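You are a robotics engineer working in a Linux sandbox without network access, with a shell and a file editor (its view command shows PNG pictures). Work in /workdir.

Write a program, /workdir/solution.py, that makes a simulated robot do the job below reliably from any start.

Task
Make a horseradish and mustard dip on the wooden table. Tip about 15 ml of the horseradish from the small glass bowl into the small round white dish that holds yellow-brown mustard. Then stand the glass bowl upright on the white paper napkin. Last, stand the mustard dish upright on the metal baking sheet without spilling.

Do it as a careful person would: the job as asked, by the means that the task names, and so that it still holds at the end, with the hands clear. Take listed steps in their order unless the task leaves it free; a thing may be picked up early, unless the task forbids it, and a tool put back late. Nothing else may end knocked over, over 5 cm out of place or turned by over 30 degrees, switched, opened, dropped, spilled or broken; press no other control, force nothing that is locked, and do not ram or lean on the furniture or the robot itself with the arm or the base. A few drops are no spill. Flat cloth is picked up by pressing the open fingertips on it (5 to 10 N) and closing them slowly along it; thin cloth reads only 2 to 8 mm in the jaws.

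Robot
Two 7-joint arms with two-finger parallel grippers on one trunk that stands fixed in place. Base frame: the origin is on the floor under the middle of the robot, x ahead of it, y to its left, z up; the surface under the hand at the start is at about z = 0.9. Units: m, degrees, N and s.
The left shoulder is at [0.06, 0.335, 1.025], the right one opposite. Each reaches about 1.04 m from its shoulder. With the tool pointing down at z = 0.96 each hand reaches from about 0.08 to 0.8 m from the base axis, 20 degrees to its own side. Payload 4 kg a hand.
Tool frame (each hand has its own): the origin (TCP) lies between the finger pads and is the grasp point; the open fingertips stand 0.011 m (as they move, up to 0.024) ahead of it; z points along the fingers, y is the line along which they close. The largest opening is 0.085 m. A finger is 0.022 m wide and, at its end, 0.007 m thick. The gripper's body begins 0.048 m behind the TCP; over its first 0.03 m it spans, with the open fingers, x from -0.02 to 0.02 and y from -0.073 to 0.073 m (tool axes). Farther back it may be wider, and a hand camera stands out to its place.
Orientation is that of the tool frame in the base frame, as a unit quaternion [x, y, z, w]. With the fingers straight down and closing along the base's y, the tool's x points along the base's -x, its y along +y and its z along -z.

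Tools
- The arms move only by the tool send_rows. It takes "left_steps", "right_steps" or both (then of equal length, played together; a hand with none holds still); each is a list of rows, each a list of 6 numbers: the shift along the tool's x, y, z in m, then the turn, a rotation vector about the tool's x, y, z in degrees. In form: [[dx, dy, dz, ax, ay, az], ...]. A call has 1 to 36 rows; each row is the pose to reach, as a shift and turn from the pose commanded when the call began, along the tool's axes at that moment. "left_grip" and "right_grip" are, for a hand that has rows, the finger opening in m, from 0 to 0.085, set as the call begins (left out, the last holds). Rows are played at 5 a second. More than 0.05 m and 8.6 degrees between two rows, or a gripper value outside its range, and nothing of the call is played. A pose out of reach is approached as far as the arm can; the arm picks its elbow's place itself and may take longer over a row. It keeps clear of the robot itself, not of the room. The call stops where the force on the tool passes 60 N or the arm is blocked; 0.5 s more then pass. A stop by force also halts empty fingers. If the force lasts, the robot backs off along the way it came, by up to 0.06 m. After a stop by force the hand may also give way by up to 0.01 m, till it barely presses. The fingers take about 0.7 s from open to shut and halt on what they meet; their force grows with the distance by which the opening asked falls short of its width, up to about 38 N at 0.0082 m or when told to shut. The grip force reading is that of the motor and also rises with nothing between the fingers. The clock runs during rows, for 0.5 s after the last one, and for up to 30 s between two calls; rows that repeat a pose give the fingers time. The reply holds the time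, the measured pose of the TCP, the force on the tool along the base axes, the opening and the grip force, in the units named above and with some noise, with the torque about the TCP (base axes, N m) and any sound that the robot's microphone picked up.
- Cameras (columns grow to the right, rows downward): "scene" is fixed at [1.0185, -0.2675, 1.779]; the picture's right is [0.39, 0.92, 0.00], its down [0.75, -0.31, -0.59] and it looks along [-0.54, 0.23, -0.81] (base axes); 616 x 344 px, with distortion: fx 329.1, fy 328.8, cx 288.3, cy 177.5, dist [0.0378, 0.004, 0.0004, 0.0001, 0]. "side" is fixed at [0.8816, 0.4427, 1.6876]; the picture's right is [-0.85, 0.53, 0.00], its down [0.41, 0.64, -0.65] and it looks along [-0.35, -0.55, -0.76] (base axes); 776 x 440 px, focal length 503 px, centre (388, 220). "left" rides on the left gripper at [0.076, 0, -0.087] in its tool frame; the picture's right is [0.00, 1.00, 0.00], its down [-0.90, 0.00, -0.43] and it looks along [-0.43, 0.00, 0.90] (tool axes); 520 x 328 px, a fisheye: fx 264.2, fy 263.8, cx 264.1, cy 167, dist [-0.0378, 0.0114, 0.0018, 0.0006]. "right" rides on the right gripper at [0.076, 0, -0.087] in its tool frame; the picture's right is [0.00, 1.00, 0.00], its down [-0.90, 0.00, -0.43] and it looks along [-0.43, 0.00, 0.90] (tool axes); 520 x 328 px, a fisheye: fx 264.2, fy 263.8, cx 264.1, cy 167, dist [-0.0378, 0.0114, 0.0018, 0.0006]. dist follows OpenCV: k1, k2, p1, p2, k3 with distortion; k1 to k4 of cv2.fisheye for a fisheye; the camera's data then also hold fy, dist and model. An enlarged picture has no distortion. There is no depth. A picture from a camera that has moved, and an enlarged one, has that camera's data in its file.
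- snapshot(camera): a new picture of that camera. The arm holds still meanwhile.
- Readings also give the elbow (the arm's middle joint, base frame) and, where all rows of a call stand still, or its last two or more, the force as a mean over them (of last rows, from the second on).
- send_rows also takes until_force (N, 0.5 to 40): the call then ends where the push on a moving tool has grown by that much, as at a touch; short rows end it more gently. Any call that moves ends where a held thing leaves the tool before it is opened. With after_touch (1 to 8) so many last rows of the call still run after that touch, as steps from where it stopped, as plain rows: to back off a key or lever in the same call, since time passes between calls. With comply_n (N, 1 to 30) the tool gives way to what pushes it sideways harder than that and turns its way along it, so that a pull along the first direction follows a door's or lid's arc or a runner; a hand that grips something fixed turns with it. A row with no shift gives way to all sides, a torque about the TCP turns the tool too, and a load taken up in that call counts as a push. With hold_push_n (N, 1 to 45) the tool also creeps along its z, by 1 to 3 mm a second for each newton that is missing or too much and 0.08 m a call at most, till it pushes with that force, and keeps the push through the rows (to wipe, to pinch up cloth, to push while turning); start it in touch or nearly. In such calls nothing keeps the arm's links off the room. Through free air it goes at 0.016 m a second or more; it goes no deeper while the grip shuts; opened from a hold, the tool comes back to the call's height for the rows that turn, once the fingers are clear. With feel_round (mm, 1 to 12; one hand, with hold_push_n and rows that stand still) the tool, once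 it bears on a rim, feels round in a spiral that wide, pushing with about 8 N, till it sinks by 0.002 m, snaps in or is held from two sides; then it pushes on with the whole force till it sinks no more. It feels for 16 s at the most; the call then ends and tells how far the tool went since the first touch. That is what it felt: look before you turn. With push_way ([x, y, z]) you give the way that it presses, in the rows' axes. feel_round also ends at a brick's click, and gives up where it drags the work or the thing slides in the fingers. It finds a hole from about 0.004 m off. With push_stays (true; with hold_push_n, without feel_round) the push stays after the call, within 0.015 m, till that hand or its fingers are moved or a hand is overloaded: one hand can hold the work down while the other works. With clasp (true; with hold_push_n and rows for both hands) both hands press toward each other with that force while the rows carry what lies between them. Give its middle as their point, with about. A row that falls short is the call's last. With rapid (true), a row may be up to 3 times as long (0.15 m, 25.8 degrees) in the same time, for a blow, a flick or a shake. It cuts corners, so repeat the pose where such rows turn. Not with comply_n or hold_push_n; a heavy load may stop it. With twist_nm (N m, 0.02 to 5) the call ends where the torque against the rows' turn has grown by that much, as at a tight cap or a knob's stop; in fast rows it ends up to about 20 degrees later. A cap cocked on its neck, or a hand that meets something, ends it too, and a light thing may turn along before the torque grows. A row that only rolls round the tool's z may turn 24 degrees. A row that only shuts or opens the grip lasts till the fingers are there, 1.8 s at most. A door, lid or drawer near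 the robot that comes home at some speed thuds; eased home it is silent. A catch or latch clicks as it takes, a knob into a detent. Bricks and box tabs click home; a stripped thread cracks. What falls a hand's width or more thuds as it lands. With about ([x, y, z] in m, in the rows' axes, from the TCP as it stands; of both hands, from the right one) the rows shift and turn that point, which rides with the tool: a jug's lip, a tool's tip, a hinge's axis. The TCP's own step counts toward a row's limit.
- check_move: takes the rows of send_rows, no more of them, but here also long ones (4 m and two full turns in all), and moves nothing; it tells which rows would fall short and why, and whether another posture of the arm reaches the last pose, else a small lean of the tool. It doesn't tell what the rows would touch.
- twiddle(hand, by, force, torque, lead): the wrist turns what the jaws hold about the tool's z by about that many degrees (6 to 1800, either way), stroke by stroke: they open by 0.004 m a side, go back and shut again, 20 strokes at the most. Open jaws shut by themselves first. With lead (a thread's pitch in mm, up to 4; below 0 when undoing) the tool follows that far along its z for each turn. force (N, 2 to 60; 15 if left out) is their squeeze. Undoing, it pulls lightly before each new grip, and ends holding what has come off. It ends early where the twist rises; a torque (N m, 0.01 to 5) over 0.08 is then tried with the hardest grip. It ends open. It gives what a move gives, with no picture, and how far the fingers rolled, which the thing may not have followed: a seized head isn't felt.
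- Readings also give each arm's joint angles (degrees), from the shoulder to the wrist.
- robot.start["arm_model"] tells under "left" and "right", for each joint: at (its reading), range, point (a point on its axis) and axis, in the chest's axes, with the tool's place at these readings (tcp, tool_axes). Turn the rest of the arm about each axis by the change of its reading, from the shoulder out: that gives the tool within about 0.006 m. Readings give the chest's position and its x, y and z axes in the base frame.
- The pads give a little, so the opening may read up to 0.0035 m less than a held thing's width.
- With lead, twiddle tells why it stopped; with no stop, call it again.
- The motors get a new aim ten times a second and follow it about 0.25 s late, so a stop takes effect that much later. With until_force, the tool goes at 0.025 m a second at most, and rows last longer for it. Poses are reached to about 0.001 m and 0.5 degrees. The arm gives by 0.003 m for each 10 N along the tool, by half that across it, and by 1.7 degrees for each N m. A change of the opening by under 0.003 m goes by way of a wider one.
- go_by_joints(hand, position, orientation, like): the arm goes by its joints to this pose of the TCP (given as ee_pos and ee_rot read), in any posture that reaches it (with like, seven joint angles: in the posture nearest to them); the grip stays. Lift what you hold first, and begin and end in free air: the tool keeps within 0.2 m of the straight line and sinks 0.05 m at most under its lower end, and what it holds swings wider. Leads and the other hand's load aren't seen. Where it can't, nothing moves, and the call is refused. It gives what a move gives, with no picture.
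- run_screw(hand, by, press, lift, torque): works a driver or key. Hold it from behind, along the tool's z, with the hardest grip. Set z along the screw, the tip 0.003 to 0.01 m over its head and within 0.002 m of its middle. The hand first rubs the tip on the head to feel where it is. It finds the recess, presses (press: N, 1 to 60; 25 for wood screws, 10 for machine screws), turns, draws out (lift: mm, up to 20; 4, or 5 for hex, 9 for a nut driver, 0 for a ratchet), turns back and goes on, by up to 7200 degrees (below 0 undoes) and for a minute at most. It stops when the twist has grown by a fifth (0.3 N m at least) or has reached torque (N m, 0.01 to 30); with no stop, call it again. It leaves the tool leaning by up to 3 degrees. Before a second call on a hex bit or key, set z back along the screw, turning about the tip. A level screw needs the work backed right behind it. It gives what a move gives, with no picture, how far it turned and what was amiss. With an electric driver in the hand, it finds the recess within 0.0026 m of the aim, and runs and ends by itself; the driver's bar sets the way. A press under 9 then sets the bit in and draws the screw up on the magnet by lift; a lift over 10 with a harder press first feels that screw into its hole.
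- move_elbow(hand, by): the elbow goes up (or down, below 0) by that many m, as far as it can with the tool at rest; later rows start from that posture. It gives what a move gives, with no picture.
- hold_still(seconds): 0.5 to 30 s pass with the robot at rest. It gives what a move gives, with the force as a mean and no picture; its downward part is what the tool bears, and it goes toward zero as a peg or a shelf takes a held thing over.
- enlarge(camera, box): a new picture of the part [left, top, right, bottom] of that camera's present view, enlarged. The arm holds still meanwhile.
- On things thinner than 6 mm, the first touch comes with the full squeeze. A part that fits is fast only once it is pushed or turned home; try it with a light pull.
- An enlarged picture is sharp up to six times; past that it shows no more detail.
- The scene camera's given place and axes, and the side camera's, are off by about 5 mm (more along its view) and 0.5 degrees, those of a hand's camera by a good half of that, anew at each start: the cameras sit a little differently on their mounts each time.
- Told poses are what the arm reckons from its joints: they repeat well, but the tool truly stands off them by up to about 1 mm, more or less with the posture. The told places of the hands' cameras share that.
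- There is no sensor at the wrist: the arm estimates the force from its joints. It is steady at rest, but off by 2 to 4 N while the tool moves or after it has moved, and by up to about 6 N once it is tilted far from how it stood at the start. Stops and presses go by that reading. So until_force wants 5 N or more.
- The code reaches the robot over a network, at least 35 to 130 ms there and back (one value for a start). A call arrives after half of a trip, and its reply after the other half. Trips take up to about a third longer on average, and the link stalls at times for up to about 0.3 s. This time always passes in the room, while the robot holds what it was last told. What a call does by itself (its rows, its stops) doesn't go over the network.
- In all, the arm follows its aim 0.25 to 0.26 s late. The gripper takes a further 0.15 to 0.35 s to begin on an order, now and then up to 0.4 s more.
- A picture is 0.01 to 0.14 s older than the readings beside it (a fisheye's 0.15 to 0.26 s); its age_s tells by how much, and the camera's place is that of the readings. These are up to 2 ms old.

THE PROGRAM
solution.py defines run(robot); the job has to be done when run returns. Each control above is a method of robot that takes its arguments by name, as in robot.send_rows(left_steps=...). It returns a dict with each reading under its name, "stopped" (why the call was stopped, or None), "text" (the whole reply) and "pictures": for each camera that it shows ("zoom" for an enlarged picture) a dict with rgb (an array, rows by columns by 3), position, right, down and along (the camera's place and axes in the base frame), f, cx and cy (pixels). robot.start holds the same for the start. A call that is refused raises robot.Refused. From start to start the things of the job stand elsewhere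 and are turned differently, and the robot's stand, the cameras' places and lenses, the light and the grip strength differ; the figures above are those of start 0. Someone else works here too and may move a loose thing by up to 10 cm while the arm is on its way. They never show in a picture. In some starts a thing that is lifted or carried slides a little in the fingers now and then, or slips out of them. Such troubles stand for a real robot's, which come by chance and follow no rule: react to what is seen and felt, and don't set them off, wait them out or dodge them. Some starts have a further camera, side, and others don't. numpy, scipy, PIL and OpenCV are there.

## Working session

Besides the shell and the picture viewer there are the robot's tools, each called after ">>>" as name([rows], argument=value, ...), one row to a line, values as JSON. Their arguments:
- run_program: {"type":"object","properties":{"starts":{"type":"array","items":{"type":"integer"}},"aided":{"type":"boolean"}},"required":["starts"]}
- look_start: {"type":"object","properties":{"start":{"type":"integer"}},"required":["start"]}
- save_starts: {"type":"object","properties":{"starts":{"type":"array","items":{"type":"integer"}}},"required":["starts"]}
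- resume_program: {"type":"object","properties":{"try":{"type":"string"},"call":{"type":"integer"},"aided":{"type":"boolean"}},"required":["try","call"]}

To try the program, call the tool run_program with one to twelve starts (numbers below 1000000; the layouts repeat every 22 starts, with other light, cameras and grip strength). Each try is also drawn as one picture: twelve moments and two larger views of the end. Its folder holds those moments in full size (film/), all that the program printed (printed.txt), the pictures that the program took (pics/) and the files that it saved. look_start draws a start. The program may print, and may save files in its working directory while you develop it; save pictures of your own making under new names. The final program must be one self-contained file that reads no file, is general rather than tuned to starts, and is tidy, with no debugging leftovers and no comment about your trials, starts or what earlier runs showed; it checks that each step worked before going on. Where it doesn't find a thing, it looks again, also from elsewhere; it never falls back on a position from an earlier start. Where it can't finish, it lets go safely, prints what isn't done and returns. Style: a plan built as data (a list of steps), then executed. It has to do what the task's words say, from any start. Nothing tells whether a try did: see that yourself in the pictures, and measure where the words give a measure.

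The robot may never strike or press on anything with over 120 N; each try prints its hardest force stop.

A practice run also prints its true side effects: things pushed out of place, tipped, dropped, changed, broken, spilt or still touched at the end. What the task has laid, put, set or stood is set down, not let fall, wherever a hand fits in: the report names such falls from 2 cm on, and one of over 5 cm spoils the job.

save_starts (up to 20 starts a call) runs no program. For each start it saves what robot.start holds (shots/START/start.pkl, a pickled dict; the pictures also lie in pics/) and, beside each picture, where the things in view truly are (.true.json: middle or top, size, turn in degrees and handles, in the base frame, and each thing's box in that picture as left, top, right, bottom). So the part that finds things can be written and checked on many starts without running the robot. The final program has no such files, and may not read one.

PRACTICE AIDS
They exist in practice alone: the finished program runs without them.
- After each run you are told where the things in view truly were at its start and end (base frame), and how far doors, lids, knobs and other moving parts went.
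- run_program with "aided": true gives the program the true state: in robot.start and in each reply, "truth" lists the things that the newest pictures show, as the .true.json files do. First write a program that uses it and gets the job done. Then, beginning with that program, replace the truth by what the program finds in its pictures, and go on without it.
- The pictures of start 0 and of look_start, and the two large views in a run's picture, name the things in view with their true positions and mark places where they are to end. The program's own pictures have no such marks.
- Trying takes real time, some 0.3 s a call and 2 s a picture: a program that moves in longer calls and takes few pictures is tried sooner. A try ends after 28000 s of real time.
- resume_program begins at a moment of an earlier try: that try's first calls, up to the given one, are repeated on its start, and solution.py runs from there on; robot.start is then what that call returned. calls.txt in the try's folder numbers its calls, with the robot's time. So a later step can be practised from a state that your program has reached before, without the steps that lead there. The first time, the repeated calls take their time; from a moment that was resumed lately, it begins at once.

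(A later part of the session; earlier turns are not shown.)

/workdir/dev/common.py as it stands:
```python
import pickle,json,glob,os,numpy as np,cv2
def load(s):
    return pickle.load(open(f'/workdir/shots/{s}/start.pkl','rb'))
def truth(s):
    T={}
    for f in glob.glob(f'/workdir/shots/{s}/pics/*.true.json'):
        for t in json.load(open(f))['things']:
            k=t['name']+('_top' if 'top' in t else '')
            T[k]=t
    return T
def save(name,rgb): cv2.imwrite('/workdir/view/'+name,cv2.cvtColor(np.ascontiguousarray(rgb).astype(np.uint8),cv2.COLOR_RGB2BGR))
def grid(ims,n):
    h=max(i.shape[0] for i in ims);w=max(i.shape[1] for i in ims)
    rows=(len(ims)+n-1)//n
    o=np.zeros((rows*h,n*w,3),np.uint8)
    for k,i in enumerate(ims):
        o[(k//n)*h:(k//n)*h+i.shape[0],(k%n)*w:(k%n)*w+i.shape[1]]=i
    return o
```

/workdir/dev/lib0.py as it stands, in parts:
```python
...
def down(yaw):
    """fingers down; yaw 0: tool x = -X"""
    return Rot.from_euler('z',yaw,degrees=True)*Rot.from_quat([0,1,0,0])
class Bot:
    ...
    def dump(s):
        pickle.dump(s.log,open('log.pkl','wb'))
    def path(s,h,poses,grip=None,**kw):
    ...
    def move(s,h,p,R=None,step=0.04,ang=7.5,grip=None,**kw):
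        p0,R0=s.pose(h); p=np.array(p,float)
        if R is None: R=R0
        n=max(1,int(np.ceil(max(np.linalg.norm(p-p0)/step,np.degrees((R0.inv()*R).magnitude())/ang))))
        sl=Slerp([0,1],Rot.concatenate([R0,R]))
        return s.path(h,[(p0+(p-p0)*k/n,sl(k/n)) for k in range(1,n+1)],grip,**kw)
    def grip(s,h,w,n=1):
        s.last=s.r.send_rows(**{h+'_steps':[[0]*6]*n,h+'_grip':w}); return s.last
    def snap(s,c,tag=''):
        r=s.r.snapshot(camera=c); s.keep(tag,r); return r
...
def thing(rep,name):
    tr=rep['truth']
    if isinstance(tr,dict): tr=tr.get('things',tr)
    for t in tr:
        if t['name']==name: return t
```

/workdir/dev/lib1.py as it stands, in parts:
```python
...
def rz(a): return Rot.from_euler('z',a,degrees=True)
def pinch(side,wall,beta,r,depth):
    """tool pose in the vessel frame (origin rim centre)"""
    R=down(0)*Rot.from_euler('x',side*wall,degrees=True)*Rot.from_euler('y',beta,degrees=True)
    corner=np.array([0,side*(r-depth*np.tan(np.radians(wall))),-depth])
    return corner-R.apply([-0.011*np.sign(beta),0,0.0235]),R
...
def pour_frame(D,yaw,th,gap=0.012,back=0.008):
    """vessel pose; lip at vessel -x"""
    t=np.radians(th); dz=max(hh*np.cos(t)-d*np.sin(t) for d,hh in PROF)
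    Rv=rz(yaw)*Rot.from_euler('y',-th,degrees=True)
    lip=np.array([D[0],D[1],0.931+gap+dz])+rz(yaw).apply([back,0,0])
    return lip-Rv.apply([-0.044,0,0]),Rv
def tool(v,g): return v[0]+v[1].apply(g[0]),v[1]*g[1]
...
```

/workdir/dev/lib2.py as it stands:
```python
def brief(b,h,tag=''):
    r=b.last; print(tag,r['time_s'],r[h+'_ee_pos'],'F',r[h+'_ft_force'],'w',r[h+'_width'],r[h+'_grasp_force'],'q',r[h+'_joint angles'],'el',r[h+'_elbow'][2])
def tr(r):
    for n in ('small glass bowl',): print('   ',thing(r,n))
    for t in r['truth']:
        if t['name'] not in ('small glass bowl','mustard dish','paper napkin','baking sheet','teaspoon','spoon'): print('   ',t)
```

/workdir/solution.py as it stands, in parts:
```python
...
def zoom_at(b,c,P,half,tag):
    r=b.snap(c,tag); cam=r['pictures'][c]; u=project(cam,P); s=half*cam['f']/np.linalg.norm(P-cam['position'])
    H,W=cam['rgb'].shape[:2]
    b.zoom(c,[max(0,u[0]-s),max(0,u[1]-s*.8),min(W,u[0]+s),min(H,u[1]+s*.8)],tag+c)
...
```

View /workdir/view/a.png

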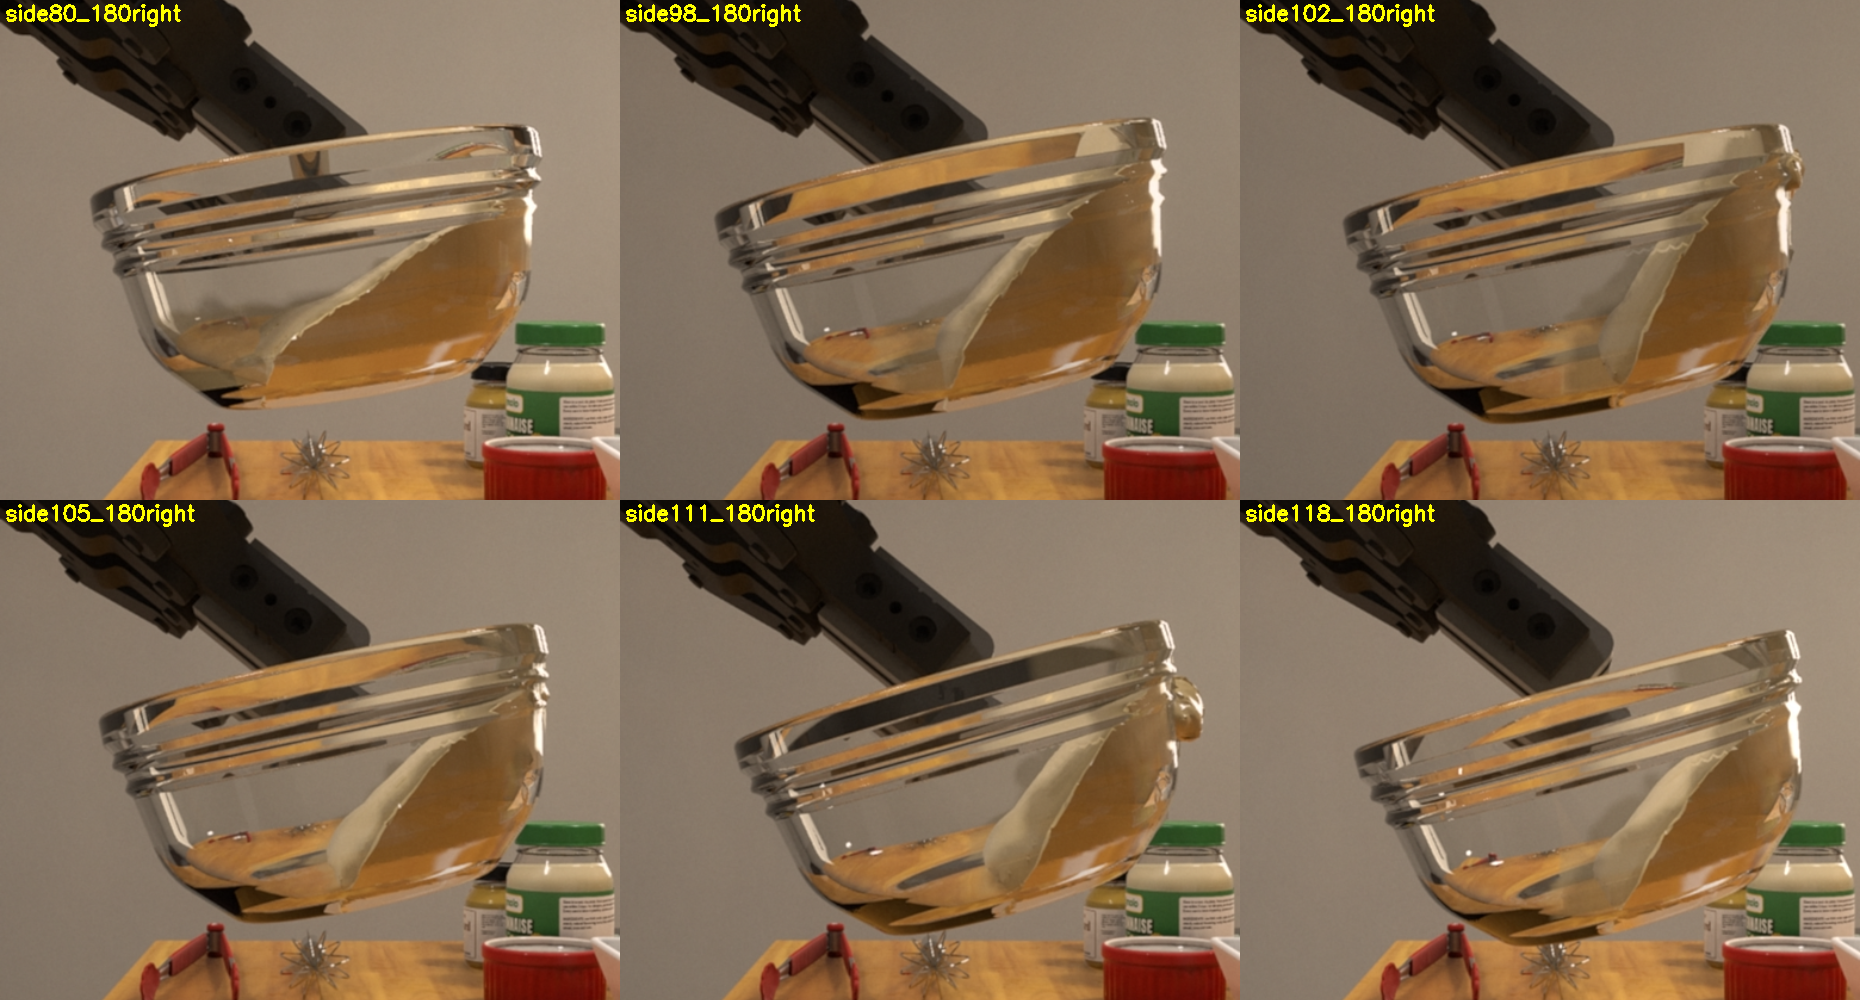

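```bash
cd /workdir/dev; python3 - <<'E'
from common import *
import pickle
ims=[]
def crop(r,tag):
    t=[x for x in r['truth'] if x['name']=='small glass bowl'][0]['tilt']
    i=r['pictures']['left']['rgb'][40:290,240:430]; i=cv2.resize(i,None,fx=1.6,fy=1.6,interpolation=cv2.INTER_CUBIC)[::-1,::-1].copy(); cv2.putText(i,f'{tag} true {t} t={r["time_s"]}',(5,20),0,.55,(255,255,0),2); ims.append(i)
L=pickle.load(open('../runs/005_start0/log.pkl','rb'))
for tag,r in L:
    if 'left' in r['pictures'] and isinstance(tag,int) and 90<=tag<=115: crop(r,tag)
L=pickle.load(open('../runs/007_start0/log.pkl','rb'))
for tag,r in L:
    if 'left' in r['pictures'] and tag.startswith('pour') and tag[4:] not in seen.keys() if (seen:=globals().get('seen',{})) is not None else 0:
        pass
seen=set()
for tag,r in L:
    if 'left' in r['pictures'] and tag.startswith('pour') and tag not in seen and len(seen)<6: seen.add(tag); crop(r,tag)
save('a.png',grid(ims,6))
E
```

```text
Traceback (most recent call last):
  File "<stdin>", line 9, in <module>
  File "<stdin>", line 6, in crop
KeyError: 'time_s'
```

View /workdir/view/a.png

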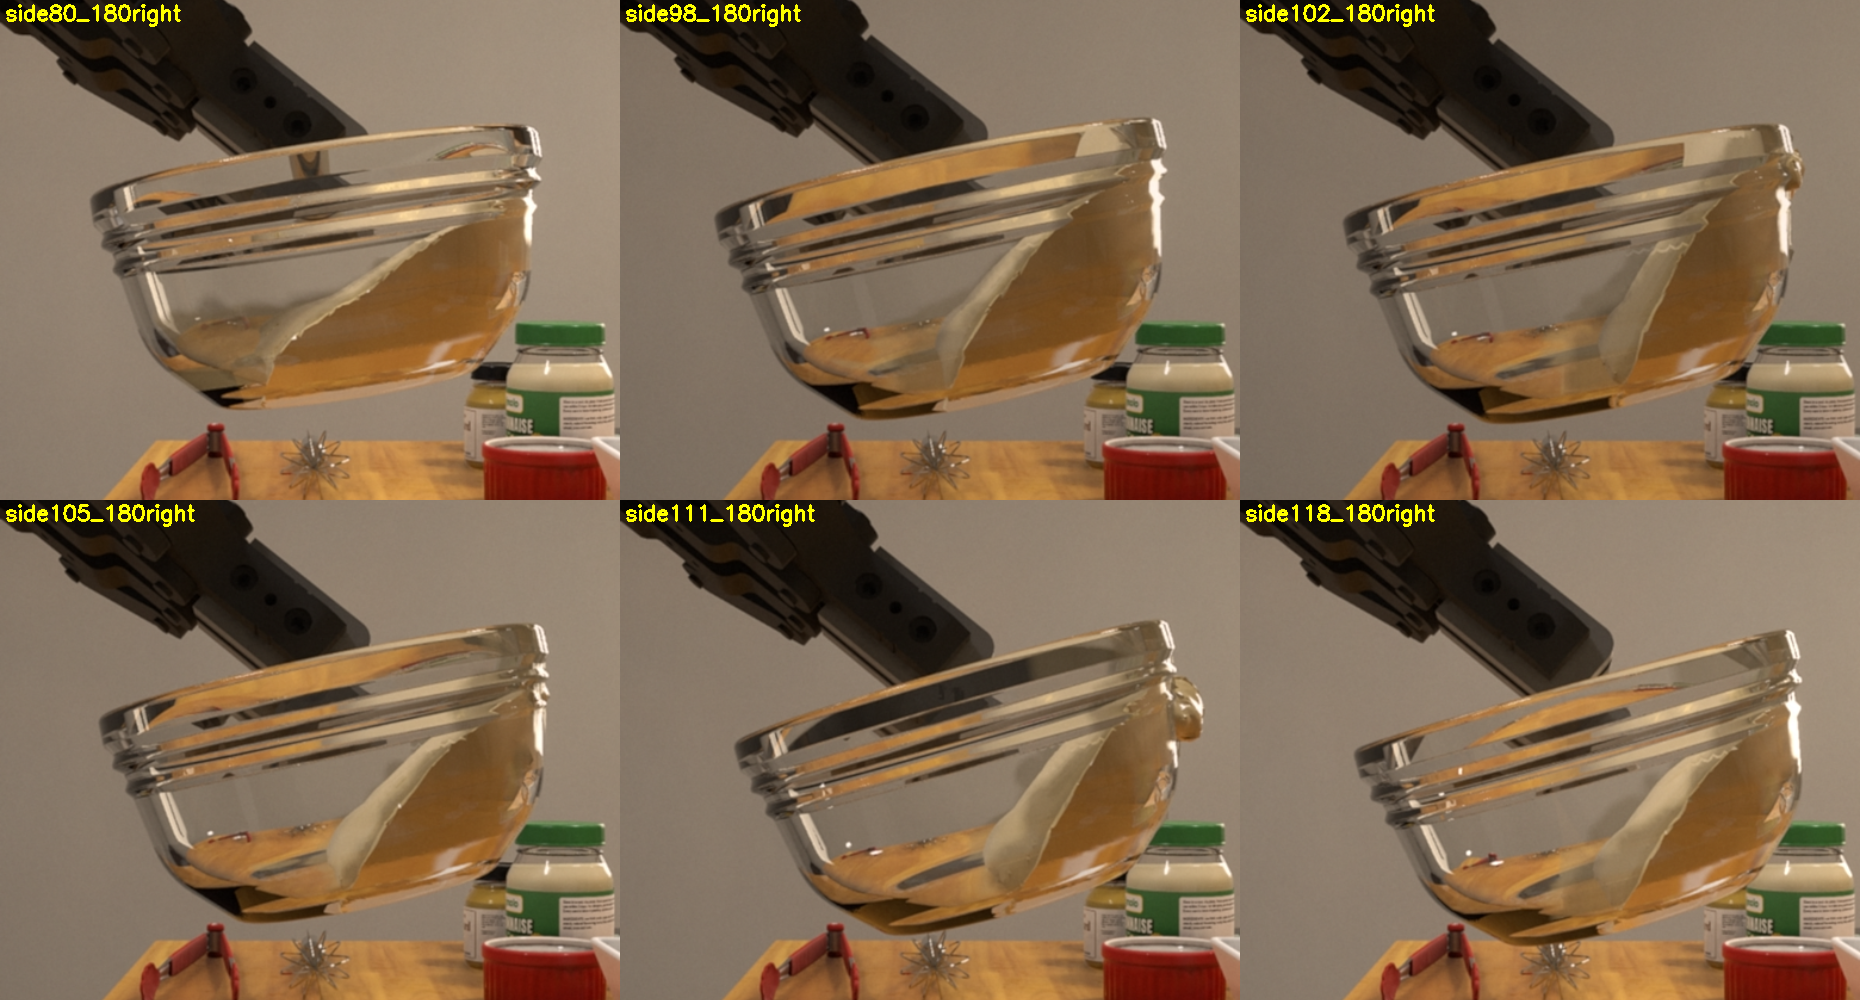

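```bash
cd /workdir/dev; python3 - <<'E'
from common import *
import pickle
ims=[]
def crop(r,tag):
    t=[x for x in r['truth'] if x['name']=='small glass bowl'][0]['tilt']
    i=r['pictures']['left']['rgb'][40:290,240:430]; i=cv2.resize(i,None,fx=1.6,fy=1.6,interpolation=cv2.INTER_CUBIC)[::-1,::-1].copy(); cv2.putText(i,f'{tag} true {t}',(5,20),0,.55,(255,255,0),2); ims.append(i)
L=pickle.load(open('../runs/005_start0/log.pkl','rb'))
for tag,r in L:
    if 'left' in r['pictures'] and isinstance(tag,int) and 90<=tag<=115: crop(r,tag)
print(list(r))
L=pickle.load(open('../runs/007_start0/log.pkl','rb'))
seen=set()
for tag,r in L:
    if 'left' in r['pictures'] and tag.startswith('pour') and tag not in seen and len(seen)<6: seen.add(tag); crop(r,tag)
save('b.png',grid(ims,6))
E
```

```text
['stopped', 'text', '2.83 times; it has an f, cx and cy of its own', 'truth', 'pictures']
```

View /workdir/view/b.png

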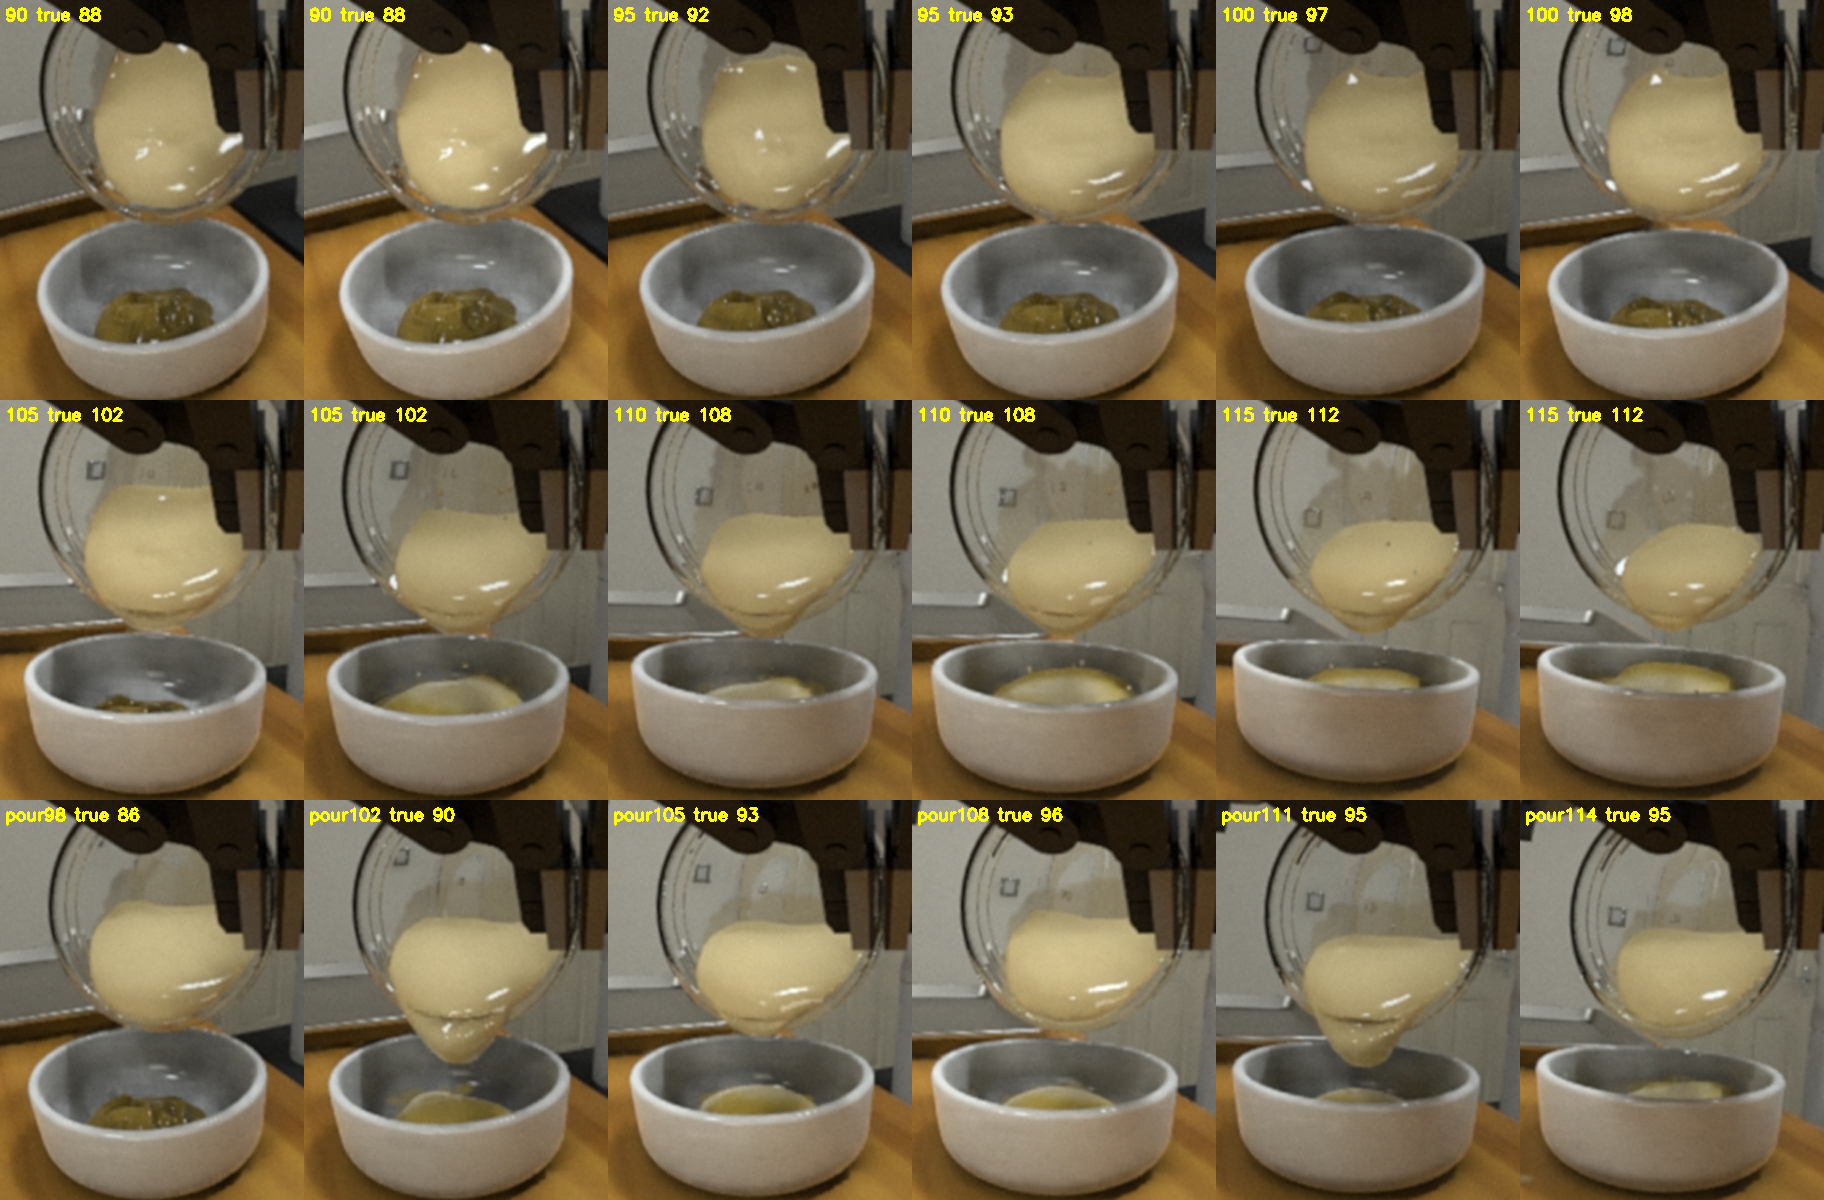

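```bash
cd /workdir; cat dev/lib0.py dev/lib1.py dev/lib2.py > solution.py; cat >> solution.py <<'E'
def run(robot):
    b=Bot(robot); h='left'
    B=np.array(thing(robot.start,'small glass bowl')['centre'])
    b.move('right',[0.45,-0.45,1.2],down(-30))
    side,y=-1,215
    pose=b.pose(h)
    b.path(h,[(pose[0]+(B+[0,0,.17]-pose[0])*k/30,rz(y*k/30)*pose[1]) for k in range(1,31)],grip=0.024)
    for beta,depth,al,w in [(50,.015,13,0),(50,.020,16,0),(40,.019,16,0),(30,.019,16,0),(40,.015,13,0),(40,.019,13,0.002),(35,.022,18,0)]:
        g=pinch(side,al,beta,0.043,depth); v=(np.array([B[0],B[1],0.946]),rz(y)); G=tool(v,g)
        b.move(h,G[0]+[0,0,.05],G[1],grip=0.024); b.move(h,*G,step=0.015); b.move(h,*G); b.grip(h,w)
        print('==',beta,depth,al,w,'F',b.last[h+'_ft_force'])
        def rec(th):
            r=b.snap(h,(beta,depth,al,w,th,b.last[h+'_ee_pos'],b.last[h+'_ee_rot'])); t=thing(r,'small glass bowl'); p,R=b.pose(h)
            Rv=R*g[1].inv(); cv=p-Rv.apply(g[0])
            print('  th',th,'tilt',t['tilt'],'c',(1000*Rv.inv().apply(np.array(t['centre'])-cv)+[0,0,23]).round(),'w',b.last[h+'_width'],b.last[h+'_grasp_force'])
        rec(0)
        b.move(h,G[0]+[0,0,0.06],G[1],step=0.015); rec(0)
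        at=lambda th: tool((v[0]+[0,0,0.07],rz(y)*Rot.from_euler('y',-th,degrees=True)),g)
        for k in range(2):
            b.path(h,[at(t) for t in np.linspace(0,75,14)[1:]]+[at(75)]*10); rec(75)
            b.path(h,[at(t) for t in np.linspace(75,0,14)[1:]]); rec(0)
        b.move(h,G[0]+[0,0,0.012],G[1],step=0.015); b.move(h,G[0]-[0,0,0.002],G[1],step=0.004,until_force=6); b.grip(h,0.024); b.move(h,G[0]+[0,0,.05],G[1],step=0.02)
        B=np.array(thing(b.snap(h,'free'),'small glass bowl')['centre'])
    b.dump()
E
```

```text
(no output)
```

>>> run_program(starts=[0,22,44], aided=true)

```text
start 0: the program crashed; ended at 17 s after 12 calls; force stops 0; side effects: none; picture: runs/008_start0/film.png
truly, at the start (base frame, m): small glass bowl middle [0.554, -0.06, 0.923], turned 130.0 degrees; mustard dish middle [0.398, -0.035, 0.915], turned 109.0 degrees; paper napkin middle [0.658, 0.218, 0.901], its own corners [[0.569, 0.25, 0.9], [0.65, 0.124, 0.9], [0.65, 0.124, 0.901], [0.569, 0.25, 0.901]], 54% lying open; baking sheet top [0.555, -0.287, 0.904], turned 1.0 degrees; baking sheet middle [0.555, -0.287, 0.909], turned 1.0 degrees; teaspoon middle [0.562, -0.322, 0.911], turned -89.0 degrees; spoon middle [0.667, -0.238, 0.952], turned -88.0 degrees
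truly, at the end (base frame, m): small glass bowl middle [0.537, -0.032, 0.923], turned 132.0 degrees; mustard dish middle [0.398, -0.035, 0.915], turned 109.0 degrees; paper napkin middle [0.658, 0.218, 0.901], its own corners [[0.569, 0.25, 0.9], [0.65, 0.124, 0.9], [0.65, 0.124, 0.901], [0.569, 0.25, 0.901]], 54% lying open; baking sheet top [0.556, -0.287, 0.904], turned 1.0 degrees; baking sheet middle [0.556, -0.287, 0.909], turned 1.0 degrees; spoon middle [0.671, -0.236, 0.955], turned -88.0 degrees; teaspoon middle [0.562, -0.322, 0.911], turned -89.0 degrees
== 50 0.015 13 0 F [0.2, -0.2, 0.5]
  th 0 tilt 3 c [2. 0. 1.] w 0.0055 35.9
  th 0 tilt 0 c [ -2. -33. -61.] w 0.0 28.3
STOP stopped in row 2 (left hand): the held thing left the tool; the commanded pose is now the measured one
  th 75 tilt 0 c [ -3. -33. -62.] w 0.0 28.5
Traceback (most recent call last):
  File "solution.py", line 144, in run
    b.path(h,[at(t) for t in np.linspace(75,0,14)[1:]]); rec(0)
    ~~~~~~^^^^^^^^^^^^^^^^^^^^^^^^^^^^^^^^^^^^^^^^^^^^^
  File "solution.py", line 21, in path
    s.last=s.r.send_rows(**a,**kw)
           ~~~~~~~~~~~~~^^^^^^^^^^
Refused: row 1 steps farther than a row can; nothing moved

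start 22: the program ran to its end; ended at 218 s after 142 calls; force stops 0; side effects: none; picture: runs/008_start22/film.png
truly, at the start (base frame, m): small glass bowl middle [0.554, -0.06, 0.923], turned 130.0 degrees; mustard dish middle [0.398, -0.035, 0.915], turned 109.0 degrees; paper napkin middle [0.658, 0.218, 0.901], its own corners [[0.569, 0.25, 0.9], [0.65, 0.124, 0.9], [0.65, 0.124, 0.901], [0.569, 0.25, 0.901]], 54% lying open; baking sheet top [0.555, -0.287, 0.904], turned 1.0 degrees; baking sheet middle [0.555, -0.287, 0.909], turned 1.0 degrees; teaspoon middle [0.562, -0.322, 0.911], turned -89.0 degrees; spoon middle [0.667, -0.238, 0.952], turned -88.0 degrees
truly, at the end (base frame, m): small glass bowl middle [0.569, -0.078, 0.923], turned 126.0 degrees; mustard dish middle [0.398, -0.035, 0.915], turned 109.0 degrees; paper napkin middle [0.658, 0.218, 0.901], its own corners [[0.569, 0.25, 0.9], [0.65, 0.124, 0.9], [0.65, 0.124, 0.901], [0.569, 0.25, 0.901]], 54% lying open; baking sheet top [0.556, -0.287, 0.904], turned 1.0 degrees; spoon middle [0.671, -0.236, 0.955], turned -88.0 degrees; baking sheet middle [0.556, -0.287, 0.909], turned 1.0 degrees; teaspoon middle [0.562, -0.322, 0.911], turned -89.0 degrees
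== 50 0.015 13 0 F [-0.9, -0.7, 1.2]
  th 0 tilt 3 c [3. 0. 1.] w 0.0055 27.0
  th 0 tilt 4 c [3. 1. 1.] w 0.0055 27.3
  th 75 tilt 74 c [2. 1. 1.] w 0.0055 27.3
  th 0 tilt 3 c [3. 0. 2.] w 0.0055 27.2
  th 75 tilt 73 c [2. 1. 1.] w 0.0055 27.6
  th 0 tilt 3 c [3. 0. 1.] w 0.0055 27.2
== 50 0.02 16 0 F [-0.1, -1.7, 0.5]
  th 0 tilt 7 c [4. 1. 4.] w 0.0068 28.7
  th 0 tilt 7 c [3. 1. 4.] w 0.0068 28.3
  th 75 tilt 72 c [3. 1. 2.] w 0.0068 29.1
  th 0 tilt 7 c [4. 1. 3.] w 0.0068 28.6
  th 75 tilt 72 c [3. 1. 3.] w 0.0068 28.6
  th 0 tilt 7 c [3. 1. 3.] w 0.0068 28.9
== 40 0.019 16 0 F [-1.5, -0.9, 1.2]
  th 0 tilt 6 c [-1.  1.  5.] w 0.0065 28.4
  th 0 tilt 6 c [-1.  1.  3.] w 0.0065 28.2
  th 75 tilt 74 c [-1.  1.  3.] w 0.0065 28.3
  th 0 tilt 6 c [-0.  1.  4.] w 0.0065 28.7
  th 75 tilt 74 c [-2.  1.  3.] w 0.0065 28.4
  th 0 tilt 6 c [0. 1. 3.] w 0.0065 28.5
== 30 0.019 16 0 F [-0.5, -2.3, 0.1]
  th 0 tilt 6 c [-3.  1.  3.] w 0.0055 28.0
  th 0 tilt 6 c [-2.  1.  4.] w 0.0055 28.0
  th 75 tilt 75 c [-3.  2.  3.] w 0.0055 28.0
  th 0 tilt 6 c [-2.  2.  4.] w 0.0055 28.1
  th 75 tilt 76 c [-3.  2.  3.] w 0.0055 27.9
  th 0 tilt 6 c [-3.  2.  3.] w 0.0055 27.4
== 40 0.015 13 0 F [-2.0, -1.5, 0.2]
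  th 0 tilt 3 c [-0.  1.  2.] w 0.0055 27.6
  th 0 tilt 3 c [-1.  0.  2.] w 0.0055 27.5
  th 75 tilt 76 c [-1.  1.  1.] w 0.0055 27.6
  th 0 tilt 4 c [0. 1. 1.] w 0.0055 27.1
  th 75 tilt 75 c [-1.  1.  1.] w 0.0055 27.1
  th 0 tilt 4 c [-1.  0.  2.] w 0.0055 27.4
== 40 0.019 13 0.002 F [0.1, -2.0, -0.5]
  th 0 tilt 3 c [0. 0. 1.] w 0.0061 28.0
  th 0 tilt 3 c [-1. -0.  1.] w 0.0061 28.1
  th 75 tilt 75 c [-0.  1.  1.] w 0.0061 27.8
  th 0 tilt 3 c [-1. -0.  2.] w 0.0061 27.9
  th 75 tilt 75 c [-1.  0.  2.] w 0.0061 28.1
  th 0 tilt 3 c [-1.  0.  2.] w 0.0061 28.0
== 35 0.022 18 0 F [-1.4, -1.3, 0.6]
  th 0 tilt 8 c [-2.  2.  5.] w 0.0061 28.1
  th 0 tilt 8 c [-2.  3.  5.] w 0.0061 27.8
  th 75 tilt 74 c [-2.  2.  4.] w 0.0065 27.4
  th 0 tilt 8 c [-2.  2.  5.] w 0.0061 28.1
  th 75 tilt 74 c [-2.  2.  4.] w 0.0061 27.4
  th 0 tilt 8 c [-2.  2.  5.] w 0.0061 28.6

start 44: the program crashed; ended at 136 s after 92 calls; force stops 0; side effects: none; picture: runs/008_start44/film.png
truly, at the start (base frame, m): small glass bowl middle [0.554, -0.06, 0.923], turned 130.0 degrees; mustard dish middle [0.398, -0.035, 0.915], turned 109.0 degrees; paper napkin middle [0.658, 0.218, 0.901], its own corners [[0.569, 0.25, 0.9], [0.65, 0.124, 0.9], [0.65, 0.124, 0.901], [0.569, 0.25, 0.901]], 54% lying open; baking sheet top [0.555, -0.287, 0.904], turned 1.0 degrees; baking sheet middle [0.555, -0.287, 0.909], turned 1.0 degrees; teaspoon middle [0.562, -0.322, 0.911], turned -89.0 degrees; spoon middle [0.667, -0.237, 0.954], turned -88.0 degrees
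truly, at the end (base frame, m): small glass bowl middle [0.548, -0.036, 0.923], turned 139.0 degrees; mustard dish middle [0.398, -0.035, 0.915], turned 109.0 degrees; paper napkin middle [0.658, 0.218, 0.901], its own corners [[0.569, 0.25, 0.9], [0.65, 0.124, 0.9], [0.65, 0.124, 0.901], [0.569, 0.25, 0.901]], 54% lying open; baking sheet top [0.556, -0.287, 0.904], turned 1.0 degrees; spoon middle [0.671, -0.236, 0.955], turned -88.0 degrees; baking sheet middle [0.556, -0.287, 0.909], turned 1.0 degrees; teaspoon middle [0.562, -0.322, 0.911], turned -89.0 degrees
== 50 0.015 13 0 F [4.4, 0.4, 0.4]
  th 0 tilt 3 c [1. 1. 1.] w 0.0056 41.8
  th 0 tilt 3 c [1. 1. 1.] w 0.0056 42.0
  th 75 tilt 74 c [2. 1. 1.] w 0.0056 41.8
  th 0 tilt 3 c [2. 1. 2.] w 0.0056 42.3
  th 75 tilt 74 c [2. 0. 2.] w 0.0056 41.7
  th 0 tilt 4 c [2. 1. 2.] w 0.0056 42.0
== 50 0.02 16 0 F [3.0, -1.5, -1.2]
  th 0 tilt 6 c [4. 1. 3.] w 0.0068 43.4
  th 0 tilt 6 c [3. 1. 4.] w 0.0068 43.8
  th 75 tilt 72 c [1. 1. 3.] w 0.0064 43.5
  th 0 tilt 10 c [-1.  2.  1.] w 0.006 42.8
  th 75 tilt 66 c [-3.  4. -1.] w 0.0052 41.6
  th 0 tilt 12 c [-3.  4. -1.] w 0.0052 41.9
STOP stopped in row 4 (left hand): the force on the tool changed by as much as was asked; the commanded pose now lies on the row's line, as far along as the tool got
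== 40 0.019 16 0 F [2.4, -1.2, -0.7]
  th 0 tilt 5 c [-1.  1.  4.] w 0.006 43.0
  th 0 tilt 6 c [-1.  1.  3.] w 0.006 43.6
  th 75 tilt 75 c [-1.  1.  4.] w 0.006 43.2
  th 0 tilt 7 c [-1.  0.  3.] w 0.006 42.8
  th 75 tilt 70 c [-4.  1.  3.] w 0.0056 42.6
  th 0 tilt 8 c [-4.  2.  3.] w 0.0056 43.0
== 30 0.019 16 0 F [1.9, 0.3, -0.8]
  th 0 tilt 7 c [-3.  1.  4.] w 0.006 43.0
  th 0 tilt 6 c [-4.  1.  4.] w 0.006 42.5
  th 75 tilt 76 c [-3.  2.  5.] w 0.006 42.1
  th 0 tilt 7 c [-3.  1.  4.] w 0.006 42.6
  th 75 tilt 76 c [-3.  2.  5.] w 0.006 42.8
  th 0 tilt 6 c [-4.  1.  5.] w 0.006 42.2
== 40 0.015 13 0 F [1.3, -0.4, -0.4]
  th 0 tilt 3 c [-1.  1.  3.] w 0.0056 41.8
  th 0 tilt 0 c [  8. -37. -61.] w 0.0 35.4
STOP stopped in row 1 (left hand): the held thing left the tool; the commanded pose is now the measured one
  th 75 tilt 0 c [  8. -37. -61.] w 0.0 35.1
Traceback (most recent call last):
  File "solution.py", line 144, in run
    b.path(h,[at(t) for t in np.linspace(75,0,14)[1:]]); rec(0)
    ~~~~~~^^^^^^^^^^^^^^^^^^^^^^^^^^^^^^^^^^^^^^^^^^^^^
  File "solution.py", line 21, in path
    s.last=s.r.send_rows(**a,**kw)
           ~~~~~~~~~~~~~^^^^^^^^^^
Refused: row 1 steps farther than a row can; nothing moved
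```

```bash
cd /workdir; cat dev/lib0.py dev/lib1.py dev/lib2.py > solution.py; cat >> solution.py <<'E'
def run(robot):
    b=Bot(robot); h='left'
    B=np.array(thing(robot.start,'small glass bowl')['centre']); D=np.array([0.52,0.02,0.9])
    b.move('right',[0.45,-0.45,1.2],down(-30))
    side,y=-1,215
    pose=b.pose(h)
    b.path(h,[(pose[0]+(B+[0,0,.17]-pose[0])*k/30,rz(y*k/30)*pose[1]) for k in range(1,31)],grip=0.024)
    g=pinch(side,10,40,0.043,0.019); v=(np.array([B[0],B[1],0.946]),rz(y)); G=tool(v,g)
    b.move(h,G[0]+[0,0,.05],G[1],grip=0.024); b.move(h,*G,step=0.015); b.move(h,*G); b.grip(h,0.0)
    def rec(th):
        r=b.snap(h,(th,b.last['time_s'],b.last[h+'_ee_pos'],b.last[h+'_ee_rot'])); t=thing(r,'small glass bowl'); p,R=b.pose(h)
        Rv=R*g[1].inv(); cv=p-Rv.apply(g[0])
        print('  th',th,'t',b.last['time_s'],'tilt',t['tilt'],'c',(1000*Rv.inv().apply(np.array(t['centre'])-cv)+[0,0,23]).round(),'w',b.last[h+'_width'],b.last[h+'_grasp_force'])
    rec(0)
    b.move(h,G[0]+[0,0,0.04],G[1],step=0.01); rec(0)
    at=lambda th: tool(pour_frame(D,y,th,gap=0.016),g)
    b.move(h,*at(0),step=0.02)
    b.path(h,[at(t) for t in np.linspace(0,80,21)[1:]]); rec(80)
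    for th in range(82,113,1):
        b.path(h,[at(th)]*5); rec(th)
    b.path(h,[at(t) for t in np.linspace(112,0,30)[1:]]); rec(0)
    b.dump()
E
```

```text
(no output)
```

>>> run_program(starts=[22], aided=true)

```text
start 22: the program ran to its end; ended at 85 s after 76 calls; force stops 0; side effects: spilled 30 ml or g; horseradish bowl is still touched; something was spilt; picture: runs/009_start22/film.png
truly, at the start (base frame, m): small glass bowl middle [0.554, -0.06, 0.923], turned 130.0 degrees; mustard dish middle [0.398, -0.035, 0.915], turned 109.0 degrees; paper napkin middle [0.658, 0.218, 0.901], its own corners [[0.569, 0.25, 0.9], [0.65, 0.124, 0.9], [0.65, 0.124, 0.901], [0.569, 0.25, 0.901]], 54% lying open; baking sheet top [0.555, -0.287, 0.904], turned 1.0 degrees; baking sheet middle [0.555, -0.287, 0.909], turned 1.0 degrees; teaspoon middle [0.562, -0.322, 0.911], turned -89.0 degrees; spoon middle [0.667, -0.238, 0.952], turned -88.0 degrees
truly, at the end (base frame, m): small glass bowl middle [0.478, -0.008, 0.969], turned 131.0 degrees; mustard dish middle [0.398, -0.035, 0.915], turned 109.0 degrees; paper napkin middle [0.658, 0.218, 0.901], its own corners [[0.569, 0.25, 0.9], [0.65, 0.124, 0.9], [0.65, 0.124, 0.901], [0.569, 0.25, 0.901]], 54% lying open; baking sheet top [0.556, -0.287, 0.904], turned 1.0 degrees; teaspoon middle [0.562, -0.322, 0.911], turned -89.0 degrees; baking sheet middle [0.556, -0.287, 0.909], turned 1.0 degrees; spoon middle [0.671, -0.236, 0.955], turned -88.0 degrees
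  th 0 t 15.5 tilt 1 c [-0. -1. -1.] w 0.0065 27.8
  th 0 t 17.1 tilt 0 c [-1. -1. -1.] w 0.0065 28.0
  th 80 t 23.5 tilt 80 c [-1. -1. -1.] w 0.0065 28.1
  th 82 t 25.3 tilt 82 c [-1. -1. -1.] w 0.0065 28.4
  th 83 t 27.0 tilt 83 c [-1. -1. -1.] w 0.0065 28.0
  th 84 t 28.8 tilt 84 c [-1. -1. -1.] w 0.0065 27.7
  th 85 t 30.6 tilt 84 c [-1. -1. -2.] w 0.0065 28.4
  th 86 t 32.3 tilt 86 c [-1. -1. -2.] w 0.0065 28.1
  th 87 t 34.1 tilt 87 c [-1. -0. -1.] w 0.0065 27.7
  th 88 t 35.9 tilt 88 c [-1. -2. -1.] w 0.0065 28.5
  th 89 t 37.7 tilt 89 c [-1. -1. -1.] w 0.0065 27.9
  th 90 t 39.4 tilt 90 c [-1. -1. -1.] w 0.0065 28.1
  th 91 t 41.2 tilt 91 c [-1. -2. -1.] w 0.0065 28.1
  th 92 t 43.0 tilt 92 c [-1. -1. -2.] w 0.0065 28.2
  th 93 t 44.7 tilt 93 c [-1. -1. -1.] w 0.0065 27.7
  th 94 t 46.5 tilt 94 c [-1. -1. -1.] w 0.0065 27.6
  th 95 t 48.3 tilt 94 c [-1. -1. -1.] w 0.0065 28.1
  th 96 t 50.0 tilt 96 c [-1. -1. -1.] w 0.0065 27.7
  th 97 t 51.8 tilt 97 c [-1. -1. -1.] w 0.0065 28.1
  th 98 t 53.6 tilt 98 c [-1. -1. -1.] w 0.0065 27.9
  th 99 t 55.4 tilt 99 c [-1. -1. -1.] w 0.0065 27.5
  th 100 t 57.1 tilt 100 c [-1. -1. -1.] w 0.0065 27.6
  th 101 t 58.9 tilt 101 c [-2. -1. -1.] w 0.0065 28.1
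  th 102 t 60.7 tilt 102 c [-1. -1. -1.] w 0.0065 27.6
  th 103 t 62.4 tilt 103 c [-1. -1. -1.] w 0.0065 28.2
  th 104 t 64.2 tilt 104 c [-1. -1. -1.] w 0.0065 28.1
  th 105 t 66.0 tilt 105 c [-1. -1. -1.] w 0.0065 27.4
  th 106 t 67.7 tilt 106 c [-1. -1. -1.] w 0.0065 28.7
  th 107 t 69.5 tilt 107 c [-1. -1. -0.] w 0.0065 28.1
  th 108 t 71.3 tilt 108 c [-1. -1. -1.] w 0.0065 27.5
  th 109 t 73.0 tilt 108 c [-1. -1. -1.] w 0.0065 28.0
  th 110 t 74.8 tilt 110 c [-1. -1. -1.] w 0.0065 28.0
  th 111 t 76.6 tilt 110 c [-1. -1. -1.] w 0.0065 28.3
  th 112 t 78.3 tilt 112 c [-1. -0. -1.] w 0.0065 27.1
  th 0 t 84.9 tilt 0 c [-1. -1. -0.] w 0.0065 28.1
```

```bash
cd /workdir/dev; python3 - <<'E'
from common import *
import pickle
ims=[]
L=pickle.load(open('../runs/009_start22/log.pkl','rb'))
for tag,r in L[2:-1]:
    i=r['pictures']['left']['rgb'][20:290,240:430]; i=cv2.resize(i,None,fx=1.2,fy=1.2,interpolation=cv2.INTER_CUBIC)[::-1,::-1].copy(); cv2.putText(i,f'{tag[0]}',(5,20),0,.55,(255,255,0),2); ims.append(i)
save('b.png',grid(ims,8))
E
grep -n . ../runs/009_start22/calls.txt | sed -n 8,16p
```

```text
8:8 17.1 s send_rows
9:9 17.2 s snapshot
10:10 18.9 s send_rows
11:11 23.5 s send_rows
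12:12 23.6 s snapshot
13:13 25.3 s send_rows
14:14 25.4 s snapshot
15:15 27.0 s send_rows
16:16 27.2 s snapshot
```

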